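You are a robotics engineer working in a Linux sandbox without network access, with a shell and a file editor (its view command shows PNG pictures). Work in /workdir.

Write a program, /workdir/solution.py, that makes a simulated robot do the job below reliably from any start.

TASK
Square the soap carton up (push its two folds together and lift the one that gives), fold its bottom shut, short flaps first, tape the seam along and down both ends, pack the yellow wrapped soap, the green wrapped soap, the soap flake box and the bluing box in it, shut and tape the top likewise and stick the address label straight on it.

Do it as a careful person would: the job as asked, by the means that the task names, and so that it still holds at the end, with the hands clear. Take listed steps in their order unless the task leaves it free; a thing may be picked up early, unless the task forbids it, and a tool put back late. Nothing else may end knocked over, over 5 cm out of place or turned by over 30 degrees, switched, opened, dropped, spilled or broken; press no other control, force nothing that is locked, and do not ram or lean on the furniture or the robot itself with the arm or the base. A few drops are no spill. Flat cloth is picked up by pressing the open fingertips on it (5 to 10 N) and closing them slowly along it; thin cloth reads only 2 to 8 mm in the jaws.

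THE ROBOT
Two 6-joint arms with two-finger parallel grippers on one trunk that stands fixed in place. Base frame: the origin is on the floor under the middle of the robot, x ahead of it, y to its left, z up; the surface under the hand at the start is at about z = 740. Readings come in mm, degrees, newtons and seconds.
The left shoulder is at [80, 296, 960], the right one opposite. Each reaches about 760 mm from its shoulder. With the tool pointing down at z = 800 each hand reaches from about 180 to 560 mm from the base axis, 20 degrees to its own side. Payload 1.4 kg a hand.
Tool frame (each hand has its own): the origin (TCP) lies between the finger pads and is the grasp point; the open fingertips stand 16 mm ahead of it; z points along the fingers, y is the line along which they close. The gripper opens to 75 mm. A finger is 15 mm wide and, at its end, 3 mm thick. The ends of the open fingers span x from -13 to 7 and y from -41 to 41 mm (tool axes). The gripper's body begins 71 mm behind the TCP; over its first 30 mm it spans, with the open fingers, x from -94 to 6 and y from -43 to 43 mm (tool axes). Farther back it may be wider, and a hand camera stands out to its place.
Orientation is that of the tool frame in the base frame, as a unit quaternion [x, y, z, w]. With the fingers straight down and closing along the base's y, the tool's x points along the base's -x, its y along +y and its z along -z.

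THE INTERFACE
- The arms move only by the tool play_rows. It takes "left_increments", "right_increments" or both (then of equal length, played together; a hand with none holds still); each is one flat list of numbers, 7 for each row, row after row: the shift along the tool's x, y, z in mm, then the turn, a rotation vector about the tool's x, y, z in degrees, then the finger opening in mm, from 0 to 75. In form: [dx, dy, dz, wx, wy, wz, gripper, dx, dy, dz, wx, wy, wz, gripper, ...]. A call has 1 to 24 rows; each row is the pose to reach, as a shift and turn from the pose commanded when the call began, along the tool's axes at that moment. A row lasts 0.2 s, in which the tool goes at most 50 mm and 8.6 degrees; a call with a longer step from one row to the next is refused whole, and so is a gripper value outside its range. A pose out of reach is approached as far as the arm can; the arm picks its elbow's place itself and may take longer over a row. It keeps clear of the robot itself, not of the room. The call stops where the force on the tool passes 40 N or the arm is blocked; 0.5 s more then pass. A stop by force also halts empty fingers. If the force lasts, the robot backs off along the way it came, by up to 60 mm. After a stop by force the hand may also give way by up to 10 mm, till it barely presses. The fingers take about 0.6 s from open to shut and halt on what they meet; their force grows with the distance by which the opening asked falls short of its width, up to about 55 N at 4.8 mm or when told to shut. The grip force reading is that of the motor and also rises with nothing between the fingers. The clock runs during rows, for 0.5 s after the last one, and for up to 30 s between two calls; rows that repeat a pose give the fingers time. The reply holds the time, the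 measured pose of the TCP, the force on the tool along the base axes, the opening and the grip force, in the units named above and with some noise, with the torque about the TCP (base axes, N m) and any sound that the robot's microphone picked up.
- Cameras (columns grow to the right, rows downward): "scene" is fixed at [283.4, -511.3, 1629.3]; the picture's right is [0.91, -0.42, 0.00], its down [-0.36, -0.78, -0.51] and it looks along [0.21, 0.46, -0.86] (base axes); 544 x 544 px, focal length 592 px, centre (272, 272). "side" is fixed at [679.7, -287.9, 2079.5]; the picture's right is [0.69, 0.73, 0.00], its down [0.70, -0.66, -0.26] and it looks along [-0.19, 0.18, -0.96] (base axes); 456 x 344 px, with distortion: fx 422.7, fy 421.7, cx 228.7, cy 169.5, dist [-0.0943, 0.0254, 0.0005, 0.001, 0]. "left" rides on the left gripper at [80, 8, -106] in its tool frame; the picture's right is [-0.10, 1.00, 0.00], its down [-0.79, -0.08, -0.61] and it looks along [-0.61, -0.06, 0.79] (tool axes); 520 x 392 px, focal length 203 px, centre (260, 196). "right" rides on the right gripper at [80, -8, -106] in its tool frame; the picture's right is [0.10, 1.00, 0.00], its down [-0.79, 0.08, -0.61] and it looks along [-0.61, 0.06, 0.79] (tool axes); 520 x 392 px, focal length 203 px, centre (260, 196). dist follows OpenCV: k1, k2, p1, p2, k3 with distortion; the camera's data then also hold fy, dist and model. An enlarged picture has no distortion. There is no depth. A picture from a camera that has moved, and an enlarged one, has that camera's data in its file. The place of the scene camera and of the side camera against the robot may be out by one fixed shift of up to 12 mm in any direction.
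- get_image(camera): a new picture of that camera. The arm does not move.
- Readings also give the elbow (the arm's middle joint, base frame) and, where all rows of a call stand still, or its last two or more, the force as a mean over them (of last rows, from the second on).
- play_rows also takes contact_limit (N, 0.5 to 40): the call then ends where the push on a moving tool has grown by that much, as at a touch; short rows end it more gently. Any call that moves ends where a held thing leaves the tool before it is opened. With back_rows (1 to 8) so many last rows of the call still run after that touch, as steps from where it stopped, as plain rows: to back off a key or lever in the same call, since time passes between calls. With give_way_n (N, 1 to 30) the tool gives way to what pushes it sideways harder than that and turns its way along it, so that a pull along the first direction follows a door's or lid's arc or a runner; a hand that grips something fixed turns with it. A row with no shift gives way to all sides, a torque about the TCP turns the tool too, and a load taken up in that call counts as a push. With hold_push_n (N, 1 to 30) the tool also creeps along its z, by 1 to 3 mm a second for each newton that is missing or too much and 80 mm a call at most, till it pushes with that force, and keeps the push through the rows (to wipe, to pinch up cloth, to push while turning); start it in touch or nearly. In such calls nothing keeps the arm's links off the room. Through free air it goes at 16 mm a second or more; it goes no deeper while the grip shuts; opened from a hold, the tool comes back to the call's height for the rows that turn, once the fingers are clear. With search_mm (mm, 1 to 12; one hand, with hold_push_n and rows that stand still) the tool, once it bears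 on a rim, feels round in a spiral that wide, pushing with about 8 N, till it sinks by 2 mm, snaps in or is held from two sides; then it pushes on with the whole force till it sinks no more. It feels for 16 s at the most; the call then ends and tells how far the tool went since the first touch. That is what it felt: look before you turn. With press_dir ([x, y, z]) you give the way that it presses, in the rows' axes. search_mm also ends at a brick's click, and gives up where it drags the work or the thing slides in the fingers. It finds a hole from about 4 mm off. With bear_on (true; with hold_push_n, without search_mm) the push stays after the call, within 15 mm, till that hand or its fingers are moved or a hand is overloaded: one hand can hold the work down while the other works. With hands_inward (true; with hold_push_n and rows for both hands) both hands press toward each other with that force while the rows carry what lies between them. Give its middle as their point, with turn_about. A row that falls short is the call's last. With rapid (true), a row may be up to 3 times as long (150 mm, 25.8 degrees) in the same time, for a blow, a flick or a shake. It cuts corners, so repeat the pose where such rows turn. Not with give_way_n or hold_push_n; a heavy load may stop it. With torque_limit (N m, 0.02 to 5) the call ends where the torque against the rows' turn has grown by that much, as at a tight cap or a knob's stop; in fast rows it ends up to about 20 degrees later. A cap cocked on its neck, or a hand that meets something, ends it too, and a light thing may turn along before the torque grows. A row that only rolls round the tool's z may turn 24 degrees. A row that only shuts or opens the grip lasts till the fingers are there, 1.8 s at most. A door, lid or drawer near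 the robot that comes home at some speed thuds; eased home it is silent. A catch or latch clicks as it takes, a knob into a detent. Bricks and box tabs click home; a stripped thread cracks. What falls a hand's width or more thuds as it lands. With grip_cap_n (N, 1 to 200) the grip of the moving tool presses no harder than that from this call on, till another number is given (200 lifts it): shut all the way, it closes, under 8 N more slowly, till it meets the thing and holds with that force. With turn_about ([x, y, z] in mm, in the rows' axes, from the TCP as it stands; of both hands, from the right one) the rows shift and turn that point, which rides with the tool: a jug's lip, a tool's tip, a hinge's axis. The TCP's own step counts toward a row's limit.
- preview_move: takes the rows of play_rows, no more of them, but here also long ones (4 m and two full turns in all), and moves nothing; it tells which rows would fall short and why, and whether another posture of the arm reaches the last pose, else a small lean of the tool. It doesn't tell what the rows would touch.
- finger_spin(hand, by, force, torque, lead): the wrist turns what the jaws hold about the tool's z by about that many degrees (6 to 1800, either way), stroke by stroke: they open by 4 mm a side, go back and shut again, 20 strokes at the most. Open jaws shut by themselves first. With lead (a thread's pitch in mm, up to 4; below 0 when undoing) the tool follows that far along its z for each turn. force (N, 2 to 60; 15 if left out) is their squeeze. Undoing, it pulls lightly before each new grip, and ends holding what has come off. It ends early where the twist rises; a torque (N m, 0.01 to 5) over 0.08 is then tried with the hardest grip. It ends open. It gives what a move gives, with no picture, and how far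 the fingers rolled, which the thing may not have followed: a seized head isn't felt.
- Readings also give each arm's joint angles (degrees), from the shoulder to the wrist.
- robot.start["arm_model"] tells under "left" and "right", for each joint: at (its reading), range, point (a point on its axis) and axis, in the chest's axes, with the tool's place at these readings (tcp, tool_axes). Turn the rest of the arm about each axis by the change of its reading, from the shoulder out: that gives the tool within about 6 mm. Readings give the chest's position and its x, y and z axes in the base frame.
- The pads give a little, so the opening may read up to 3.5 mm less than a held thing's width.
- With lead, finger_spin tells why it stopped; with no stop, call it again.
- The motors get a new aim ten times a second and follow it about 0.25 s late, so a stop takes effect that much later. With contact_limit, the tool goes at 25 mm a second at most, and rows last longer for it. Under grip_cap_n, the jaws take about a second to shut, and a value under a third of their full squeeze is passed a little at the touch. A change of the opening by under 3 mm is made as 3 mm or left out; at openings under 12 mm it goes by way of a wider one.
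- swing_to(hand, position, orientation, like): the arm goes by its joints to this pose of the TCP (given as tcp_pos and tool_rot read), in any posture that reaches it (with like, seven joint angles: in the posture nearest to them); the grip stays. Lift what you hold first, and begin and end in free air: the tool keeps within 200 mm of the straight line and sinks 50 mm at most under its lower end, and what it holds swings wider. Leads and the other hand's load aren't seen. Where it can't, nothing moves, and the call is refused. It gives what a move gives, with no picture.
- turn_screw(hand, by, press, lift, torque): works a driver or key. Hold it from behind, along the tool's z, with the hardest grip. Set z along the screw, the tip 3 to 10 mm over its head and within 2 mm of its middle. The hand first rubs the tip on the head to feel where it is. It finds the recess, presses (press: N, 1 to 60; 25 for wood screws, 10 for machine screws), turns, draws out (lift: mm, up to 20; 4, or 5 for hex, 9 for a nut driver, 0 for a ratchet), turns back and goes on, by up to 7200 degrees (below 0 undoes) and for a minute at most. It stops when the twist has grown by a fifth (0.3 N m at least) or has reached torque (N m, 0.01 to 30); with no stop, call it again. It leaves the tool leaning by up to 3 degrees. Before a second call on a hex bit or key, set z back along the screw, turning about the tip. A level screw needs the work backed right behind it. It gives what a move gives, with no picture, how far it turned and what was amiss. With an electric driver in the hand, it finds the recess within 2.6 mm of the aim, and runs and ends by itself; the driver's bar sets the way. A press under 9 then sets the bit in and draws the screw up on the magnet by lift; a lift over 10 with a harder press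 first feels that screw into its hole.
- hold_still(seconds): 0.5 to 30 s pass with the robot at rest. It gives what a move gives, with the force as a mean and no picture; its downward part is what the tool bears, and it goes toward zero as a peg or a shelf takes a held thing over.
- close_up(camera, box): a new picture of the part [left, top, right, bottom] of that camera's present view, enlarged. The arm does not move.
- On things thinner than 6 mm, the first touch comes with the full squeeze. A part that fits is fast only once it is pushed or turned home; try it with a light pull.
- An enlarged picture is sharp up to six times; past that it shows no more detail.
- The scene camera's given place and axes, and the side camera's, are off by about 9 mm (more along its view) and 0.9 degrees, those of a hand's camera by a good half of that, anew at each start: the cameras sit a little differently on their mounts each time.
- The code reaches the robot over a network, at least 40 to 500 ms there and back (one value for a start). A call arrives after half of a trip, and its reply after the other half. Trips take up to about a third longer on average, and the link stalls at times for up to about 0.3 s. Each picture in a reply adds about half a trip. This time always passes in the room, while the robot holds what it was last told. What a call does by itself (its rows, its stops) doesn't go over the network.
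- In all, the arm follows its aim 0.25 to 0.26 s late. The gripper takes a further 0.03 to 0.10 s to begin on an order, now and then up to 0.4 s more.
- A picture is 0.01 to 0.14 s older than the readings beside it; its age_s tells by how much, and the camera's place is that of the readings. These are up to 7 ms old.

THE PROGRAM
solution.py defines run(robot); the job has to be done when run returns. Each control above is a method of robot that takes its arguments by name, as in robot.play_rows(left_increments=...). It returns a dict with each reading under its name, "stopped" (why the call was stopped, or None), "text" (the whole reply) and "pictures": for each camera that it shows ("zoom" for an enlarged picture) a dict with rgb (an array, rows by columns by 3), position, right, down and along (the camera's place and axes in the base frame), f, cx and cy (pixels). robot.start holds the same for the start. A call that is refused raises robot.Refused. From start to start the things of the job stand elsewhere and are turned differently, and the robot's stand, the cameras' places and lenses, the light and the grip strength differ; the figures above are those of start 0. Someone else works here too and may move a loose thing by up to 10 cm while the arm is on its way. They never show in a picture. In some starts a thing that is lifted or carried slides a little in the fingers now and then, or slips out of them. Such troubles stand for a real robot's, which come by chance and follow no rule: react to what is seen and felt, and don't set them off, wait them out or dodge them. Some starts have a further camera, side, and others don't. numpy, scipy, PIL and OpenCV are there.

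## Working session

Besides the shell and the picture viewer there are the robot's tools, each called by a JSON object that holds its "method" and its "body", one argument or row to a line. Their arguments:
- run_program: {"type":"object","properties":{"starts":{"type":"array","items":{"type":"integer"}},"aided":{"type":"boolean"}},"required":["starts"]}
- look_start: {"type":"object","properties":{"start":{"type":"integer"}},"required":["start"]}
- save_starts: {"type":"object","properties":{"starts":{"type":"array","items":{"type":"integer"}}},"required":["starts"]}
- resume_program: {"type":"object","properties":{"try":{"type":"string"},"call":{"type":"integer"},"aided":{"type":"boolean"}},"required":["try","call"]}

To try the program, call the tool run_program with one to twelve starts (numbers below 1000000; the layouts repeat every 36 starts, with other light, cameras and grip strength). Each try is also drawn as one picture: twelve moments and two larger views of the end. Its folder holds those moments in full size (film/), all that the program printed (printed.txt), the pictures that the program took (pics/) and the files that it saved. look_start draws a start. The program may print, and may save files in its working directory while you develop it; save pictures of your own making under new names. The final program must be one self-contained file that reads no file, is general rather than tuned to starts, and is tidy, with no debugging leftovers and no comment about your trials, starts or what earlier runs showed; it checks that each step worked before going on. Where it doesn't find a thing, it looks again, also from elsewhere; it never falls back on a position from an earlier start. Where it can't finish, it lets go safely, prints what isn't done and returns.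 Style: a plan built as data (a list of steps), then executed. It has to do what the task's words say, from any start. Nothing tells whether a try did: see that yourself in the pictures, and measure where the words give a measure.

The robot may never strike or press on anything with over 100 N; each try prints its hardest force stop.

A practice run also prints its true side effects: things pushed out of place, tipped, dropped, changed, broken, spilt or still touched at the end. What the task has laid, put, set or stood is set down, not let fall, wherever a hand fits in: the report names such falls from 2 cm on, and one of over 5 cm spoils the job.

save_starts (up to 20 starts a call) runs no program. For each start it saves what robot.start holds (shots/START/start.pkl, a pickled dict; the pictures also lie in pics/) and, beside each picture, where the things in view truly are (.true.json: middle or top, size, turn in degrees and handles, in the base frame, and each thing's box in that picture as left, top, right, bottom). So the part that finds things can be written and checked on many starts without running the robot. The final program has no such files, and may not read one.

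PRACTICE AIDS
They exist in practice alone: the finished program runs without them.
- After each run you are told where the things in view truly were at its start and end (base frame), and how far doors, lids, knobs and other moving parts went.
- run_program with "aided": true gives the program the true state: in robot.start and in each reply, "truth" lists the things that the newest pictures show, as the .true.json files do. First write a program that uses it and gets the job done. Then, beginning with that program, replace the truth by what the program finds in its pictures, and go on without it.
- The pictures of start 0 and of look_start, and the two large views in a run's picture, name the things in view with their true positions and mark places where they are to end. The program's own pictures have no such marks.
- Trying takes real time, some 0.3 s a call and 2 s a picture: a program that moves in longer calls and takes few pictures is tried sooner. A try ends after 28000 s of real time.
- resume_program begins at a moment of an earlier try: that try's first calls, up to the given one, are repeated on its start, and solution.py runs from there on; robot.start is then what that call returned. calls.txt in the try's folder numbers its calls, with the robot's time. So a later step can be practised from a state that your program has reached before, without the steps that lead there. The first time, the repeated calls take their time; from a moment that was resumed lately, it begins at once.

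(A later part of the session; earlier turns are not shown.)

```bash
cd /workdir && cat src/c_calib.py src/d_rig.py
```

```text
# ---------------------------------------------------------------- pictures

class View:
    """A picture with the pose of its camera (axes: right, down, along)."""

    def __init__(self, picture, camera, pose=None):
        self.rgb, self.camera = picture["rgb"], camera
        self.f, self.centre = picture["f"], vec(picture["cx"], picture["cy"])
        axes = np.column_stack([picture[k] for k in ("right", "down", "along")])
        self.told = Pose(picture["position"], Rotation.from_matrix(axes).as_matrix())
        self.pose = pose or self.told
        self.free, self.cast = np.ones(self.rgb.shape[:2], np.uint8), np.zeros(3)

    def project(self, points):
        """Array indices (column, row) of points; those behind the camera land far outside."""
        local = (np.asarray(points, float) - self.pose.p) @ self.pose.R
        depth = local[..., 2:]
        pixels = self.centre - 0.5 + self.f * local[..., :2] / np.maximum(depth, 5)
        return np.where(depth > 5, pixels, -1e4)

    def rays(self, pixels):
        flat = (np.asarray(pixels, float) + 0.5 - self.centre) / self.f
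        return np.concatenate([flat, np.ones_like(flat[..., :1])], -1) @ self.pose.R.T

    def mask_out(self, balls):
        """Marks the pixels in which these balls show as not free."""
        rows, columns = self.free.shape
        rays = self.rays(np.stack(np.meshgrid(np.arange(1.5, columns, 4), np.arange(1.5, rows, 4)), -1))
        offsets = balls[:, :3] - self.pose.p
        far, radius = np.linalg.norm(offsets, axis=1), balls[:, 3] + 6
        tangent = np.where(far > radius + 25, np.sqrt(np.abs(far ** 2 - radius ** 2)), np.inf)
        covered = (rays / np.linalg.norm(rays, axis=2, keepdims=True) @ offsets.T > tangent).any(2)
        covered = cv2.morphologyEx(covered.astype(np.uint8), cv2.MORPH_CLOSE, np.ones((5, 5)))
        self.free = 1 - cv2.resize(covered, (columns, rows), interpolation=cv2.INTER_NEAREST)

    def sample(self, image, points, smooth=cv2.INTER_LINEAR):
        """Values of an image of this view at a two-dimensional array of points."""
        pixels = np.clip(self.project(points), -1e4, 1e4).astype(np.float32)
        return cv2.remap(image, pixels[..., 0], pixels[..., 1], smooth)

    def sees(self, points):
        return self.sample(self.free, points, cv2.INTER_NEAREST) > 0


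def level_grid(xs, ys, z):
    x, y = np.meshgrid(xs, ys, indexing="ij")
    return np.stack([x, y, np.full_like(x, z)], -1)


# ---------------------------------------------------------------- self-calibration

FINGERTIPS = np.array([[7, -39.8, 15.7], [7, 39.8, 15.7]])


def find_fingertips(views):
    """Pixels of both open fingertips: they are the part that is colourless in every view."""
    colour = np.percentile([v.rgb[140:230].astype(np.float32) @ vec(1.5, 0, -1) for v in views], 70, axis=0)
    colour = cv2.resize(colour.astype(np.float32), None, fx=4, fy=4, interpolation=cv2.INTER_CUBIC)
    tips = []
    for first, last in ((170, 245), (275, 350)):
        part = colour[:, 4 * first:4 * last]
        dark = part < (np.percentile(part[-80:], 15) + np.median(part[:80])) / 2
        labels = cv2.connectedComponents(dark.astype(np.uint8))[1]
        rows, columns = np.nonzero(labels == np.bincount(labels[-1][labels[-1] > 0]).argmax())
        top = rows.min()
        tips.append([first + (columns[rows < top + 10].mean() + 0.5) / 4, 140 + top / 4])
    return np.array(tips) - 0.5


def table_features(view, step=1.5):
    """SIFT features of the view as seen from straight above: pixels, places, descriptors."""
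    xs, ys = np.arange(140, 860, step), np.arange(-660, 480, step)
    grid = level_grid(xs, ys, TABLE + 18)
    grey = view.sample(cv2.cvtColor(view.rgb, cv2.COLOR_RGB2GRAY), grid, cv2.INTER_CUBIC)
    sharp = (grid - view.pose.p) @ view.pose.R[:, 2] < 2.8 * view.f
    usable = cv2.erode((view.sees(grid) & sharp).astype(np.uint8), np.ones((11, 11)))
    sift = cv2.SIFT_create(contrastThreshold=0.008, edgeThreshold=12)
    keys = {k.pt: k for k in sift.detect(grey, usable)}.values()
    keys = sorted(keys, key=lambda k: -k.response)[:1100]
    for key in keys:
        key.angle = 0
    keys, looks = sift.compute(grey, keys)
    if len(keys) < 20:
        return None
    cells = np.array([k.pt for k in keys]) - 0.25
    places = grid[0, 0] + step * np.column_stack([cells[:, 1], cells[:, 0], 0 * cells[:, 0]])
    return view.project(places), places, np.sqrt(looks / (looks.sum(1, keepdims=True) + 1e-6))


def match_features(view_a, a, view_b, b):
    """Index pairs of features that look alike, lie near each other and fit one camera motion."""
    distance = 2 - 2 * a[2] @ b[2].T
    rows = np.arange(len(distance))
    best = distance.argmin(1)
    first, mutual = distance[rows, best], distance.argmin(0)[best] == rows
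    distance[rows, best] = 9
    near = np.linalg.norm(a[1] - b[1][best], axis=1) < 140
    rows = rows[mutual & near & (first < 0.7 * distance.min(1)) & (first < 0.28)]
    if len(rows) < 10:
        return []
    flat_a = (a[0][rows] - view_a.centre) / view_a.f
    flat_b = (b[0][best[rows]] - view_b.centre) / view_b.f
    fits = cv2.findEssentialMat(flat_a, flat_b, np.eye(3), cv2.RANSAC, 0.99, 0.006, 200)[1]
    if fits is None or fits.sum() < 10:
        return []
    return [(i, best[i]) for i in rows[fits[:, 0] > 0]]


def feature_tracks(views):
    """Points seen in several views: for each sighting its view, point and pixel; first guesses."""
    found = [table_features(view) for view in views]
    parent = {}

    def root(key):
        while parent.setdefault(key, key) != key:
            key = parent[key]
        return key

    for i, a in enumerate(found):
        for j, b in enumerate(found[:i]):
            if a and b:
                for m, n in match_features(views[i], a, views[j], b):
                    parent[root((i, m))] = root((j, n))
    groups = {}
    for key in list(parent):
        groups.setdefault(root(key), []).append(key)
    groups = [g for g in groups.values() if len({i for i, _ in g}) == len(g)]
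    sightings = [(i, n, *found[i][0][m]) for n, g in enumerate(groups) for i, m in g]
    points = np.array([np.mean([found[i][1][m] for i, m in g], 0) for g in groups])
    table = np.array(sightings)
    return table[:, 0].astype(int), table[:, 1].astype(int), table[:, 2:], points


def table_points(points, spread):
    """Which of the well-measured points lie in the lowest plane that holds many of them."""
    sure = (spread < 4) & (np.abs(points[:, 2] - TABLE) < 30)
    x, y, z = (points - vec(420, -100, TABLE)).T
    best, most = sure & False, 0
    for slope_x in np.arange(-0.03, 0.031, 0.005):
        for slope_y in np.arange(-0.02, 0.021, 0.004):
            height = z - slope_x * x - slope_y * y
            above = height[sure] - np.arange(-16, 16)[:, None]
            score = np.exp(-(above / 2) ** 2).sum(1) - ((above < -4) & (above > -16)).sum(1)
            if score.max() > most:
                best, most = sure & (np.abs(height - score.argmax() + 16) < 3), score.max()
    return best


def bundle_adjust(views, tracks, pose_of, prior, count):
    """Fits parameters and points to the sightings. pose_of(i) gives the indices of the
    parameters of view i and its pose as a function of them; prior(x) gives further residuals."""
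    seen_in, seen, pixels, points = tracks
    x, points = np.zeros(count), points.copy()
    focal = np.array([v.f for v in views])[seen_in, None]
    centre = np.array([v.centre - 0.5 for v in views])[seen_in]
    on_table = np.zeros(len(points), bool)
    for scale in (20, 20, 8, 8, 4, 2, 2, 1, 1, 0.8, 0.8, 0.7, 0.7, 0.7):
        poses, slopes = [], np.zeros((len(views), 6, count))
        for i in range(len(views)):
            indices, pose_at = pose_of(i)
            poses.append(pose_at(x[indices]))
            for k, nudge in zip(indices, 0.01 * np.eye(len(indices))):
                moved = pose_at(x[indices] + nudge)
                spin = moved.R @ poses[i].R.T
                slopes[i, :, k] = 100 * np.r_[moved.p - poses[i].p, spin[2, 1], spin[0, 2], spin[1, 0]]
        axes = np.array([p.R for p in poses])[seen_in]
        offset = points[seen] - np.array([p.p for p in poses])[seen_in]
        local = np.einsum("nji,nj->ni", axes, offset)
        depth = np.maximum(local[:, 2:], 20)
        miss = centre + focal * local[:, :2] / depth - pixels
        weight = 1 / (1 + (miss ** 2).sum(1, keepdims=True) / scale ** 2) ** 0.75 / max(0.6, scale / 2)
        lens = np.concatenate([np.tile(np.eye(2), (len(miss), 1, 1)), -(local[:, :2] / depth)[..., None]], 2)
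        by_point = (weight * focal / depth)[..., None] * lens @ axes.transpose(0, 2, 1)
        by_x = np.concatenate([-by_point, np.cross(by_point, offset[:, None])], 2) @ slopes[seen_in]
        both = np.concatenate([by_point, by_x, (weight * miss)[..., None]], 2)
        sums = np.zeros((len(points), 3, 4 + count))
        np.add.at(sums, seen, by_point.transpose(0, 2, 1) @ both)
        hold = 1 / np.where(on_table, 3.0, 30.0 if scale > 3 else 200.0) ** 2
        sums[:, :, :3] += 1e-6 * np.eye(3)
        sums[:, 2, 2] += hold
        sums[:, 2, -1] += hold * (points[:, 2] - TABLE - 18 * ~on_table)
        solved = np.linalg.solve(sums[:, :, :3], sums[:, :, 3:])
        rows = both[:, :, 3:].reshape(-1, count + 1)
        normal = rows.T @ rows - sums[:, :, 3:].reshape(-1, count + 1).T @ solved.reshape(-1, count + 1)
        extra = prior(x)
        extra = np.column_stack([100 * (prior(x + d) - extra) for d in 0.01 * np.eye(count)] + [extra])
        normal += extra.T @ extra
        step = -np.linalg.solve(normal[:count, :count], normal[:count, -1])
        x += step
        points -= solved[:, :, :-1] @ step + solved[:, :, -1]
        spread = np.sqrt(np.linalg.inv(sums[:, :, :3])[:, 2, 2])
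        if scale == 0.8:
            on_table = table_points(points, spread)
    return x, points, spread, np.linalg.norm(miss, axis=1)


def nudged(pose, change):
    return Pose(pose.p + change[:3], turn(change[3:6]) @ pose.R)


def calibrate(views, mounts):
    """Joint offsets, camera mounts and the scene camera's pose from views of the table.
    Hand views carry their joint readings as .joints; mounts are the cameras' nominal poses."""
    tips = {h: find_fingertips([v for v in views if v.camera == h]) for h in HANDS}
    lens = {v.camera: v for v in views}
    first = {"left": 0, "right": 12, "scene": 24}
    count = 30 + 6 * len(views)
    spread = np.r_[[1, 1, 1, 3, 3, 3, 3.5, 3.5, 3.5, 0.35, 0.35, 0.35] * 2, [9] * 3, [0.7] * 3,
                   [0.1, 0.04, 0.04, 0.08, 0.15, 0.15] * len(views)]

    def pose_of(i):
        view = views[i]
        start = first[view.camera]
        if view.camera == "scene":
            return np.arange(start, start + 6), lambda x: nudged(view.told, x)
        joints = view.joints + sag(view.joints)
        return (np.r_[start:start + 12, 30 + 6 * i:36 + 6 * i],
                lambda x: forward(view.camera, joints + x[:6] + x[12:]) @ nudged(mounts[view.camera], x[6:12]))

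    def tip_misses(hand, x):
        local = nudged(mounts[hand], x[first[hand] + 6:first[hand] + 12]).inv()(FINGERTIPS)
        return (lens[hand].centre - 0.5 + lens[hand].f * local[:, :2] / local[:, 2:] - tips[hand]).ravel()

    def prior(x):
        return np.concatenate([x / spread] + [tip_misses(h, x) / 0.5 for h in HANDS])

    tracks = feature_tracks(views)
    x, points, depth_spread, miss = bundle_adjust(views, tracks, pose_of, prior, count)
    for i, view in enumerate(views):
        indices, pose_at = pose_of(i)
        view.pose = pose_at(x[indices])
    good = {c: sum(int(np.sum((tracks[0] == i) & (miss < 1))) for i, v in enumerate(views) if v.camera == c)
            for c in first}
    return dict(offsets={h: x[first[h]:first[h] + 6] for h in HANDS},
                mounts={h: nudged(mounts[h], x[first[h] + 6:first[h] + 12]) for h in HANDS},
                scene=x[24:30], good=good, points=points[depth_spread < 3], x=x,
                tips=[tip_misses(h, x) for h in HANDS], miss=np.median(miss))

# ---------------------------------------------------------------- moving

class Trouble(Exception):
    """A step did not work out."""


def in_steps(start, goals, step, spin):
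    """Rows of poses, by hand, through the goals, no more than step mm and spin degrees apart."""
    rows = []
    for goal in goals:
        far, turned = np.max([start[h].gap(goal[h]) for h in goal], axis=0)
        count = max(1, int(np.ceil(max(far / step, turned / spin) - 1e-6)))
        rows += [{h: start[h].towards(goal[h], (i + 1) / count) for h in goal} for i in range(count)]
        start = goal
    return rows


class Rig:
    """The robot in true coordinates: corrects readings and commands by the calibration."""

    def __init__(self, robot):
        self.robot, self.reply = robot, robot.start
        self.offsets = {h: np.zeros(6) for h in HANDS}
        self.told = {h: self.read(h) for h in HANDS}
        self.aim = {h: self.pose(h) for h in HANDS}
        self.lead = {h: np.zeros(6) for h in HANDS}
        self.led = {h: inverse(h, self.aim[h]) for h in HANDS}
        self.grip = {h: float(np.clip(round(self.opening(h)), 0, 75)) for h in HANDS}
        self.nominal_mounts = {h: Pose((80, -8 * SIDE[h], -106), tool_axes(
            (-0.6097, 0.0597 * SIDE[h], 0.7902), (0.0974 * SIDE[h], 0.9953, 0))) for h in HANDS}
        self.mounts = dict(self.nominal_mounts)
        self.scene = View(robot.start["pictures"]["scene"], "scene")
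        self.casts = dict.fromkeys(CAMERAS, np.zeros(3))
        self.held, self.unsure, self.heard = dict.fromkeys(HANDS, NOTHING), set(), []

    def read(self, hand):
        return Pose(self.reply[hand + "_tcp_pos"], Rotation.from_quat(self.reply[hand + "_tool_rot"]).as_matrix())

    def opening(self, hand):
        return self.reply[hand + "_opening"]

    def to_true(self, hand, pose):
        q = inverse(hand, pose)
        return forward(hand, q + sag(q) + self.offsets[hand])

    def pose(self, hand):
        return self.to_true(hand, self.read(hand))

    def room(self, hand, pose):
        """Degrees that the joints have left to their ends at this pose."""
        q = inverse(hand, pose) - self.offsets[hand]
        return min((q - SAFE_RANGE[:, 0]).min(), (SAFE_RANGE[:, 1] - q).min())

    def adopt(self, calibration):
        self.offsets, self.mounts = calibration["offsets"], calibration["mounts"]
        self.scene.pose = nudged(self.scene.told, calibration["scene"])
        self.aim = {h: forward(h, self.led[h] + self.offsets[h]) for h in HANDS}

    def balls(self, hand):
        """Balls that cover the whole arm as it stands, with what it holds."""
        pose = self.pose(hand)
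        q = inverse(hand, pose)
        return np.vstack([hand_balls(hand, pose, round(self.opening(hand)), q),
                          placed(arm_frames(hand, q)[0], UPPER_BALLS), placed(pose, self.held[hand])])

    def look(self, camera, box=None):
        if box is None:
            picture = self.robot.get_image(camera=camera)["pictures"][camera]
        else:
            picture = self.robot.close_up(camera=camera, box=[int(v) for v in box])["pictures"]["zoom"]
        view = View(picture, camera, self.scene.pose)
        if camera in HANDS:
            tool = view.told @ self.nominal_mounts[camera].inv()
            view.joints = inverse(camera, tool)
            view.pose = self.to_true(camera, tool) @ self.mounts[camera]
        view.cast = self.casts[camera]
        view.mask_out(np.vstack([self.balls(h) for h in HANDS]))
        return view

    def look_at(self, place, size, cameras=CAMERAS):
        """Views of the space this wide around a place, from those of the cameras that have it before them."""
        views = []
        for camera in cameras:
            if camera in HANDS:
                pose, f, frame = self.pose(camera) @ self.mounts[camera], 203, vec(520, 392)
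            else:
                pose, f, frame = self.scene.pose, self.scene.f, 2 * self.scene.centre
            local = pose.inv()(place)
            depth = max(local[2], 1)
            middle, half = frame / 2 + f * local[:2] / depth, frame / frame[1] * f * size / 2 / depth
            if local[2] > 40 and (np.abs(middle - frame / 2) < frame / 2 + 0.4 * half).all():
                low = np.clip(middle - half, 0, frame - 2 * half)
                views.append(self.look(camera, (*low, *low + 2 * half) if half[1] < 0.4 * frame[1] else None))
        return views

    def command(self, hand, pose):
        """The pose to ask for, with the joints led on by as much as their friction holds them back."""
        q = inverse(hand, pose) - self.offsets[hand]
        self.lead[hand] = np.clip(self.lead[hand] + 2.5 * (q - self.led[hand]), -FRICTION, FRICTION)
        self.led[hand] = q
        return forward(hand, np.clip(q - sag(q) + self.lead[hand], SAFE_RANGE[:, 0], SAFE_RANGE[:, 1]))

    def follow(self, paths, grips=None, step=35.0, spin=7.0, rest=0, may_stop=False, **options):
        """Leads one or both hands through lists of poses in step."""
        grips = {h: float((grips or {}).get(h, self.grip[h])) for h in paths}
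        goals = [{h: path[min(k, len(path) - 1)] for h, path in paths.items()}
                 for k in range(max(len(path) for path in paths.values()))]
        goals = in_steps(self.aim, goals, step, spin)
        rows = in_steps(self.told, [{h: self.command(h, goal[h]) for h in paths} for goal in goals], 49.5, 8.5)
        rows += [rows[-1]] * rest
        self.grip.update(grips)
        for first in range(0, len(rows), 24):
            chunk, increments = rows[first:first + 24], {}
            for h in paths:
                shifts = [self.told[h].inv() @ row[h] for row in chunk]
                increments[h + "_increments"] = [float(v) for s in shifts for v in (*s.p, *turn_of(s.R), grips[h])]
            self.reply = self.robot.play_rows(**increments, **options)
            self.heard += re.findall(r"\w+", " ".join(re.findall(r"heard: (.*)", self.reply["text"])))
            short = re.search(r"(\w+) hand out of reach.*?row (\d+)", self.reply["text"])
            stopped = self.reply["stopped"] or short and short[0]
            if stopped: log('STOP', [l for l in self.reply["text"].split(chr(10)) if not l.startswith(('left_', 'right_', 'chest', 'time')) and 'allow a turn' not in l])  # DEV
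            for h in paths:
                self.told[h], self.aim[h] = chunk[int(short[2]) - 1 if short else -1][h], goals[-1][h]
                if stopped:
                    self.aim[h] = self.to_true(h, self.told[h])
                if self.reply["stopped"] or short and short[1] == h:
                    self.told[h], self.aim[h] = self.read(h), self.pose(h)
                    self.unsure.add(h)
            if stopped and may_stop:
                return
            if stopped:
                raise Trouble(f"stopped: {stopped}")

    def both(self, pairs, **options):
        """Leads both hands through a list of poses by hand."""
        self.follow({h: [pair[h] for pair in pairs] for h in HANDS}, **options)

    def wait(self, seconds):
        self.reply = self.robot.hold_still(seconds=seconds)

    def resync(self, hand):
        """In free air: sets the commanded pose anew, which a call that ended early leaves in doubt."""
        self.aim[hand] = self.pose(hand)
        self.told[hand] = told = self.command(hand, self.aim[hand])
        self.reply = self.robot.swing_to(hand=hand, position=told.p.tolist(), like=self.reply[hand + "_joint angles"],
                                         orientation=Rotation.from_matrix(told.R).as_quat().tolist())
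        self.unsure.discard(hand)

    def go(self, hand, *poses, grip=None, **options):
        self.follow({hand: poses}, None if grip is None else {hand: grip}, **options)

    def set_grip(self, hand, grip, rest=3, **options):
        self.go(hand, self.aim[hand], grip=grip, rest=rest, **options)

    def settle(self, hand, goal, within=1.5, tries=3):
        """Moves the command on until the hand itself stands at the goal."""
        for _ in range(tries):
            at = self.pose(hand)
            far, turned = at.gap(goal)
            if far < within and turned < within:
                break
            aim = self.aim[hand]
            self.go(hand, Pose(aim.p + 0.9 * (goal.p - at.p), turn(0.9 * turn_of(goal.R @ at.R.T)) @ aim.R), rest=1)
```

```bash
cd /workdir && cat src/e_plan.py src/f_carton.py src/g_gun.py src/h_see.py
```

```text
# ---------------------------------------------------------------- choosing postures

class Stance:
    """Poses of one or both hands at one moment, with the work that their tips may touch."""

    def __init__(self, poses, work=(), openings=None, held=()):
        self.poses, self.work, self.openings, self.held, self.others = poses, list(work), openings or {}, held, []


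COMFORT = vec(10, 10, 14, 10, 10, 12)


def strain(stance, obstacles):
    """How far joints and clearances fall short of what is comfortable; all zero if they don't."""
    parts, bodies = [], []
    for hand, pose in stance.poses.items():
        q, opening = inverse(hand, pose), stance.openings.get(hand, 0)
        parts.append(1.5 * (COMFORT - np.minimum(q - SAFE_RANGE[:, 0], SAFE_RANGE[:, 1] - q)))
        bodies.append(hand_balls(hand, pose, opening, q))
        behind_tips = np.linalg.norm(gripper_balls(opening)[:, [0, 2]] - (0, 15), axis=1)
        wanted = np.r_[np.clip(0.2 * behind_tips - 3, -3, 12), np.full(9, 15)]
        parts.append(wanted - clearances(bodies[-1], stance.work + [TABLE_TOP]))
        parts.append(14 - clearances(bodies[-1], obstacles + stance.others + ROBOT))
    if len(stance.held):
        parts.append(10 - clearances(stance.held, obstacles + ROBOT))
        bodies[-1] = np.vstack([bodies[-1], stance.held])
    if len(bodies) == 2:
        parts.append(25 - balls_apart(*bodies))
    return np.maximum(np.concatenate(parts), 0)


def worst(stances, obstacles):
    return max(strain(stance, obstacles).max() for stance in stances)


def minimise(residuals, x, rounds=14, longest=1.5):
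    """Damped Gauss-Newton steps on the sum of squares; gives the numbers and their residuals."""
    now, damping = residuals(x), 1.0
    for _ in range(rounds):
        slopes = np.array([residuals(x + d) - now for d in 0.02 * np.eye(len(x))]).T / 0.02
        for _ in range(5):
            step = np.linalg.solve(slopes.T @ slopes + damping * np.eye(len(x)), -slopes.T @ now)
            step *= min(1.0, longest / (np.abs(step).max() + 1e-9))
            after = residuals(x + step)
            if after @ after < now @ now:
                break
            damping, longest = 5 * damping, 0.6 * np.abs(step).max()
        else:
            break
        gain, x, now, damping = now @ now - after @ after, x + step, after, damping / 3
        if gain < 0.3 + 0.01 * (now @ now):
            break
    return x, now


def tune(stances_of, usual, leeway, obstacles=(), starts=()):
    """The numbers near the usual ones for which all stances are comfortable, and the worst strain left."""
    usual, leeway, best = np.array(usual, float), np.array(leeway, float), None

    def residuals(x):
        return np.concatenate([2 * x] + [strain(s, list(obstacles)) for s in stances_of(usual + leeway * x)])

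    for first in (usual, *starts):
        x, left = minimise(residuals, (np.array(first) - usual) / leeway)
        if best is None or left @ left < best[0]:
            best = left @ left, usual + leeway * x, left[len(x):].max()
        if best[2] < 3:
            break
    return best[1:]


def leaning(frame, toward, left, spin):
    """Fingers down in a frame, the hand spun about them and then leant along its x and y."""
    return frame.R @ turn((-left, toward, 0)) @ rz(spin) @ DOWN


# ---------------------------------------------------------------- ways through free air

class Space:
    """Tells which joint angles of one arm keep clear of blocks and of the other arm."""

    def __init__(self, rig, hand, blocks, other, opening, held):
        self.hand, self.blocks, self.other = hand, list(blocks) + ROBOT + [TABLE_TOP], other
        self.opening, self.held = opening, held
        self.low, self.high = (SAFE_RANGE + rig.offsets[hand][:, None] + (2, -2)).T
        self.ends = []

    def balls(self, q):
        pose = forward(self.hand, q)
        return np.vstack([hand_balls(self.hand, pose, self.opening, q), placed(pose, self.held)])

    def room(self, q):
        balls = self.balls(q)
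        return min(clearances(balls, self.blocks).min(), balls_apart(balls, self.other).min() - 8)

    def free(self, q):
        """Well clear, or near an end of the way and no closer to things than that end is."""
        return self.room(q) >= min([22] + [room - 1.5 + 0.7 * np.abs(q - end).max() for end, room in self.ends])

    def open_between(self, a, b):
        count = int(np.abs((b - a) * JOINT_REACH).sum() / 14) + 2
        return all(self.free(a + (b - a) * share) for share in (0.5 + 0.618 * np.arange(count)) % 1)

    def way(self, start, goal):
        """Joint angles from start to goal, by way of as few and as near postures as can be found."""
        self.ends = [(q, self.room(q)) for q in (start, goal)]
        if self.open_between(start, goal):
            return [start, goal]
        random = np.random.default_rng(0)
        trees = [[start]], [[goal]]
        for k in range(1500):
            mine, theirs = trees[k % 2], trees[1 - k % 2]
            stem = mine[random.integers(len(mine))]
            spread = random.choice([4, 10, 20]) * vec(0.7, 0.7, 0.7, 1.2, 1.2, 1.5)
            share = random.choice([0, 0.3, 0.5])
            q = np.clip(stem[-1] + share * (theirs[0][0] - stem[-1]) + random.normal(0, spread), self.low, self.high)
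            if self.free(q) and self.open_between(stem[-1], q):
                mine.append(stem + [q])
                for branch in sorted(theirs, key=lambda b: np.abs(b[-1] - q).sum())[:2]:
                    if self.open_between(q, branch[-1]):
                        return self.shortened((mine[-1] + branch[::-1])[::1 - 2 * (k % 2)])
        raise Trouble(f"no free way for the {self.hand} hand")

    def shortened(self, way):
        for _ in range(3):
            for i in range(len(way) - 2, 0, -1):
                if self.open_between(way[i - 1], way[i + 1]):
                    del way[i]
                    continue
                nearer = 0.6 * way[i] + 0.2 * (way[i - 1] + way[i + 1])
                if self.free(nearer) and all(self.open_between(nearer, way[j]) for j in (i - 1, i + 1)):
                    way[i] = nearer
        return way


JOINT_REACH = vec(6, 6, 5, 4, 3, 2)


def row_joints(hand, way, step):
    """Joint angles along a way, one row of motion apart."""
    rows = [way[0]]
    for a, b in zip(way, way[1:]):
        count = int(np.abs(b - a).max() / 0.8) + 1
        fine = [a + (b - a) * (i + 1) / count for i in range(count)]
        for q in fine[:-1]:
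            far, turned = forward(hand, rows[-1]).gap(forward(hand, q))
            if far > 0.8 * step or turned > step / 7:
                rows.append(q)
        rows.append(b)
    return rows


def travel(rig, goals, blocks, grips=None, step=44.0, rest=0):
    """Takes one or both hands through free air to their goals, together where that is safe."""
    grips = grips or {}
    for hand in rig.unsure & set(goals):
        rig.resync(hand)
    at = {h: inverse(h, rig.pose(h) if h not in goals else rig.aim[h]) for h in HANDS}
    spaces = {h: Space(rig, h, blocks, None, max(rig.grip[h], grips.get(h, 0)), rig.held[h]) for h in HANDS}
    ends = {h: inverse(h, goal) for h, goal in goals.items()}
    order = sorted(goals, key=lambda h: -balls_apart(spaces[h].balls(ends[h]), spaces[OTHER[h]].balls(at[OTHER[h]])).min())
    rows = {}
    for hand in order:
        if rig.room(hand, goals[hand]) < -2:
            raise Trouble(f"out of reach for the {hand} hand")
        spaces[hand].other = spaces[OTHER[hand]].balls(at[OTHER[hand]])
        rows[hand] = row_joints(hand, spaces[hand].way(at[hand], ends[hand]), step)
        at[hand] = ends[hand]
    if len(order) == 2:
        first, second = order
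        for wait in range(0, len(rows[first]) + 3, 3):
            later = rows[second][:1] * wait + rows[second]
            pairs = [(rows[first][min(k, len(rows[first]) - 1)], q) for k, q in enumerate(later + later[-1:] * len(rows[first]))]
            if all(balls_apart(spaces[first].balls(a), spaces[second].balls(b)).min() > 25 for a, b in pairs):
                break
        rows[second] = later
    rig.follow({h: [forward(h, q) for q in rows[h][1:]] for h in rows}, grips, step=49, spin=8.4, rest=rest)

# ---------------------------------------------------------------- the carton

BOARD, FLAP = 3.5, 86.0
HALF_LENGTH, HALF_WIDTH, SHORT_HINGE, LONG_HINGE = 121.75, 86.75, 47.0, 50.5
FLAPS = {"left": (0, 1), "right": (0, -1), "far": (1, 0), "near": (-1, 0)}


def flap_frame(box, flap, angle):
    """Frame on the hinge of an upper flap: x out of its outer face, z up the flap. box is the frame
    of the standing carton: in the middle of its walls, y along the seam to the left, z up."""
    x, y = FLAPS[flap]
    return box @ Pose((x * HALF_WIDTH, y * HALF_LENGTH, LONG_HINGE if x else SHORT_HINGE),
                      rz(heading((x, y))) @ ry(-angle))


def carton_blocks(box, angles, solid=True):
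    """The standing carton as blocks: its walls down to the table, and the upper flaps at these angles."""
    depth = box.p[2] - TABLE
    blocks = [Block(flap_frame(box, f, a) @ Pose((0, 0, FLAP / 2)), (BOARD, 233 if FLAPS[f][0] else 163, FLAP))
              for f, a in angles.items()]
    if solid:
        return blocks + [Block(box @ Pose((0, 0, (SHORT_HINGE - depth) / 2)), (177, 247, SHORT_HINGE + depth))]
    return blocks + [Block(flap_frame(box, f, 0) @ Pose((0, 0, -(depth + 50) / 2)),
                           (BOARD, 247 if FLAPS[f][0] else 177, depth + 50)) for f in FLAPS]


def fingertip(axes, normal, opening=0.0, side=0):
    """The point of a fingertip, in the tool frame, that meets a face with this outward normal."""
    return vec(0.5, side * (opening / 2 + 1), 13.5) - vec(6.5, 1.5, 2.5) * np.tanh(3 * axes.T @ normal)


def touching(axes, point, normal, gap=0.0, opening=0.0, side=0):
    return Pose(point + gap * normal - axes @ fingertip(axes, normal, opening, side), axes)


def on_flap(box, flap, angle, radius, along, axes, gap=0.0, opening=0.0, side=0):
    """The hand with a fingertip on the outer face of a flap; along counts toward the box's x or y."""
    frame = flap_frame(box, flap, angle)
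    point = frame((BOARD / 2, 0, radius)) + along * box.R[:, 1 if FLAPS[flap][0] else 0]
    return touching(axes, point, frame.R[:, 0], gap, opening, side)


def flap_push(box, flap, angle, radius):
    """The force that a flap takes, this far from its hinge, on its way to being shut."""
    moment = (290 if FLAPS[flap][0] else 205) * min(1.0, 0.1 + angle / 60)
    return -moment / radius * flap_frame(box, flap, angle).R[:, 0]


def blend(x, at, knots):
    """Numbers between rows of x, which hold at the knots."""
    return np.array([np.interp(at, knots, column) for column in np.reshape(x, (len(knots), -1)).T])

# ---------------------------------------------------------------- the tape gun

# Its frame: origin in the roller, x from the handle toward the roller, z up as it lies on the table.
ROLLER, ROLL, HANDLE_Y, GUN_WEIGHT, GUN_MIDDLE = 12.0, vec(-106, 58, 0), 30.0, 4.5, vec(-125, 50, 0)
GUN_BALLS = np.array([[0, 0, z, 12] for z in (-17, 0, 17)] + [[-11, 20, z, 6] for z in (-20, 0, 20)]
                     + [[ROLL[0] + 40 * cos(a), ROLL[1] + 40 * sin(a), z, 16] for a in range(0, 360, 40) for z in (-14, 14)]
                     + [[x, HANDLE_Y, 2, 16] for x in (-180, -215, -250, -284)]
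                     + [[x, 8, -24, 6] for x in (-30, -60, -90)], float)


def gun_grasp(back, tilt, flipped):
    """The hand on the handle, in the gun's frame; flipped, its camera looks from over the roll."""
    return Pose((-back, HANDLE_Y, -4), ry(-tilt) @ DOWN @ rz(180 * flipped))


def gun_at(box, along, height, rise):
    """The gun over the seam: roller at this place against the carton's top, handle raised by rise."""
    x = vec(0, -cos(rise), -sin(rise))
    return box @ Pose((0, along, LONG_HINGE + BOARD / 2 + height), np.column_stack([x, np.cross((-1, 0, 0), x), (-1, 0, 0)]))

# ---------------------------------------------------------------- fitting models to pictures

# Ranges of log(red / green), log(blue / green) and the brightest channel.
COLOURS = {"yellow": ((-0.08, 0.31), (-3, -0.62), (80, 256)), "orange": ((0.33, 0.75), (-3, -0.52), (45, 256)),
           "green": ((-0.8, -0.14), (-1.2, -0.2), (40, 256)), "blue": ((-1.5, -0.08), (0.24, 2), (45, 256)),
           "pink": ((0.13, 0.52), (-0.03, 0.3), (95, 256)), "red": ((0.55, 2), (-0.5, 0.1), (75, 256)),
           "wood": ((0.1, 0.42), (-0.62, -0.17), (45, 256)), "white": ((-0.13, 0.1), (-0.1, 0.16), (125, 256)),
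           "dark": ((-0.35, 0.15), (-0.15, 0.4), (0, 105))}
WOOD = vec(0.21, 0, -0.33)
DIRECTIONS = 12


def chroma(rgb):
    logs = np.log(rgb.astype(np.float32) + 8)
    return logs - logs[..., 1:2]


def coloured(rgb, cast, colour):
    tint = chroma(rgb) - cast
    values = (tint[..., 0], tint[..., 2], rgb.max(-1))
    return np.all([(v > low) & (v < high) for v, (low, high) in zip(values, COLOURS[colour])], 0).astype(np.float32)


def hidden(eye, points, blocks):
    """Which points lie behind one of the blocks."""
    places, axes, sizes = (np.array(v) for v in zip(*[(b.pose.p, b.pose.R, b.size) for b in blocks]))
    start, ray = (points - places[:, None]) @ axes, (eye - points) @ axes + 1e-9
    half = np.sign(ray) * (sizes[:, None] / 2 - 0.7)
    enter, leave = ((-half - start) / ray).max(2), ((half - start) / ray).min(2)
    return ((leave > np.maximum(enter, 0)) & (enter < 1)).any(0)


def mosaic(views, colour, grid, screens=(), other=False):
    """For each point of a level grid, the share of the views of it that show this (or an other) colour there."""
    seen = [v.sees(grid) for v in views]
    if screens:
        seen = [s & ~hidden(v.pose.p, grid.reshape(-1, 3), screens).reshape(s.shape) for v, s in zip(views, seen)]
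    shown = [s * np.abs(other - v.sample(coloured(v.rgb, v.cast, colour), grid)) for v, s in zip(views, seen)]
    return (np.sum(shown, 0) / (np.sum(seen, 0) + 0.3)).astype(np.float32)


class Model:
    """What a thing looks like, in its own frame: blocks, points on edges and spots of colour."""

    def __init__(self, blocks, spacing, outlined=None):
        self.blocks, self.spacing, self.marks = blocks, spacing, np.zeros((0, 8))
        for block in blocks if outlined is None else outlined:
            corners = block.corners()
            for i in range(8):
                for j in {i | 1, i | 2, i | 4} - {i}:
                    self.add_line(corners[i], corners[j])

    def add(self, marks):
        """Each mark is a place, the run of its edge, the number of its colour (-1 on an edge) and a weight."""
        self.marks = np.vstack([self.marks, marks])

    def add_line(self, a, b):
        count = int(round(np.linalg.norm(b - a) / self.spacing))
        if count:
            run = unit(b - a)
            self.add([(*p, *run, -1, 1) for p in a + (b - a) * (np.arange(count)[:, None] + 0.5) / count])

    def add_circle(self, centre, radius):
        self.add([(*(centre + radius * vec(cos(a), sin(a), 0)), -sin(a), cos(a), 0, -1, 1)
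                  for a in np.arange(0, 360, math.degrees(self.spacing / radius))])

    def add_spots(self, colour, weight, xs, ys, zs):
        self.add([(x, y, z, 1, 0, 0, list(COLOURS).index(colour), weight) for x in xs for y in ys for z in zs])


class Clues:
    """Edges by direction, and colours, in the part of a view that shows the space around a place."""

    def __init__(self, view, place, radius, screens):
        self.view, self.screens, self.maps = view, list(screens), {}
        self.scale = view.f / max(math.dist(place, view.pose.p), 100)
        pixels = view.project(Block(Pose(place), [2 * radius] * 3).corners())
        size = np.array(view.rgb.shape[1::-1])
        self.low = np.clip(pixels.min(0), 0, size - 8).astype(int)
        high = np.clip(pixels.max(0) if pixels.min() > -9999 else size, self.low + 8, size).astype(int)
        part = np.s_[self.low[1]:high[1], self.low[0]:high[0]]
        self.rgb, self.free = view.rgb[part], view.free[part].astype(np.float32)
        smooth = cv2.GaussianBlur(np.log(self.rgb.astype(np.float32) + 15), (0, 0), max(0.6, 0.9 * self.scale))
        channels = smooth @ np.float32([[0.33, 1.5, -0.7], [0.34, -1.5, -0.7], [0.33, 0, 1.4]]) * max(1, 1.4 * self.scale)
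        gx, gy = (cv2.Sobel(channels, cv2.CV_32F, *d, scale=1 / 8) for d in ((1, 0), (0, 1)))
        xx, xy, yy = (gx * gx).sum(2), (gx * gy).sum(2), (gy * gy).sum(2)
        across = [np.sqrt(np.abs(xx * sin(a) ** 2 - 2 * xy * sin(a) * cos(a) + yy * cos(a) ** 2))
                  for a in np.arange(DIRECTIONS) * 180 / DIRECTIONS]
        excess = [np.maximum(g - 2 * across[k - DIRECTIONS // 2], 0) for k, g in enumerate(across)]
        self.edges = [np.sqrt(np.minimum(e / 0.12, 2)) * e / (e + 0.008) * self.free for e in excess]

    def blurred(self, image, mm):
        sigma = max(mm * self.scale, 0.5)
        return cv2.GaussianBlur(image, (0, 0), sigma) if sigma < 3 else cv2.stackBlur(image, (int(2.4 * sigma) * 2 + 1,) * 2)

    def map(self, channel, blur):
        if (channel, blur) not in self.maps:
            if channel < DIRECTIONS:
                edges = self.edges[channel]
                image = (self.blurred(edges, blur) - self.blurred(edges, 4 * blur + 4)) * (1 + blur / 2)
            else:
                image = self.blurred(coloured(self.rgb, self.view.cast, list(COLOURS)[channel - DIRECTIONS]), blur)
            self.maps[channel, blur] = image * self.free
        return self.maps[channel, blur]

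    def scores(self, model, pose, shifts, blur):
        """The summed clues under the visible marks for each shift of the pose, and how much was in view."""
        marks = model.marks[~hidden(pose.inv()(self.view.pose.p), model.marks[:, :3], model.blocks)]
        points = pose(marks[:, :3])
        if self.screens:
            shown = ~hidden(self.view.pose.p, points, self.screens)
            marks, points = marks[shown], points[shown]
        if not len(marks):
            return np.zeros(len(shifts)), 0.0
        run = self.view.project(points + marks[:, 3:6] @ pose.R.T) - self.view.project(points)
        direction = np.round(np.arctan2(run[:, 1], run[:, 0]) / np.pi * DIRECTIONS) % DIRECTIONS
        channels = np.where(marks[:, 6] < 0, direction, DIRECTIONS + marks[:, 6]).astype(int)
        weights = marks[:, 7] * np.where(marks[:, 6] < 0, np.minimum(1, np.linalg.norm(run, axis=1) / self.scale), 1)
        weights *= min(1.0, self.scale) ** 0.5
        pixels = (self.view.project(points[:, None] + shifts) - self.low).astype(np.float32).clip(-1e4, 1e4)
        total = np.zeros(len(shifts))
        for channel in set(channels):
            part = pixels[channels == channel]
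            total += weights[channels == channel] @ cv2.remap(self.map(channel, blur), part, None, cv2.INTER_LINEAR)
        return total, np.maximum(weights, 0) @ self.view.sees(points[None])[0]


class Sight:
    """Several views of the space around a place, in which to fit a model."""

    def __init__(self, views, place, radius, screens=()):
        around = place + level_grid(*[np.linspace(-0.6, 0.6, 7) * radius] * 2, 0)
        worth = [v.sees(around).mean() * (v.f / math.dist(place, v.pose.p)) ** 0.5 for v in views]
        self.clues = [Clues(views[i], place, radius, screens) for i in np.argsort(worth)[-5:] if worth[i] > 0]

    def scores(self, model, pose, shifts, blur):
        return sum((c.scores(model, pose, shifts, blur)[0] for c in self.clues), np.zeros(len(shifts)))

    def match(self, model, pose, blur=1.2):
        """How well the model fits at this pose: from about 0 by chance to about 1."""
        parts = [c.scores(model, pose, np.zeros((1, 3)), blur) for c in self.clues]
        return sum(p[0][0] for p in parts) / (sum(p[1] for p in parts) + 0.12 * len(model.marks))

    def best_near(self, model, pose, reach, swing, step, count=1):
        """The best distinct poses on a grid of level shifts and turns about the upright."""
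        radius = np.linalg.norm((model.marks[:, :3] @ pose.R.T)[:, :2], axis=1).mean()
        offsets = step * np.arange(-int(reach / step), int(reach / step) + 1.0)
        shifts = level_grid(offsets, offsets, 0).reshape(-1, 3)
        yaws = np.linspace(-swing, swing, 2 * math.ceil(math.radians(swing) * radius / step) + 1)
        scores = np.array([self.scores(model, Pose(pose.p, rz(a) @ pose.R), shifts, max(1.2, 0.7 * step)) for a in yaws])
        found = []
        for _ in range(count):
            i, j = np.unravel_index(scores.argmax(), scores.shape)
            found.append(Pose(pose.p + shifts[j], rz(yaws[i]) @ pose.R))
            scores[np.ix_(np.abs(yaws - yaws[i]) < math.degrees(2.5 * step / radius),
                          np.linalg.norm(shifts - shifts[j], axis=1) < 2.5 * step)] = -np.inf
        return found

    def fit(self, model, guess, reach, swing):
        """The pose within reach (mm) and swing (degrees) of a guess at which the model fits best."""
        radius = np.linalg.norm((model.marks[:, :3] @ guess.R.T)[:, :2], axis=1).mean()
        poses = self.best_near(model, guess, reach, swing, 8, 3) if reach > 8 else [guess]
        poses = [self.best_near(model, p, 9, math.degrees(6 / radius), 3)[0] for p in poses]
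        pose = max(poses, key=lambda p: self.scores(model, p, np.zeros((1, 3)), 2.1)[0])
        return self.best_near(model, pose, 3, math.degrees(2.4 / radius), 0.75)[0]
```

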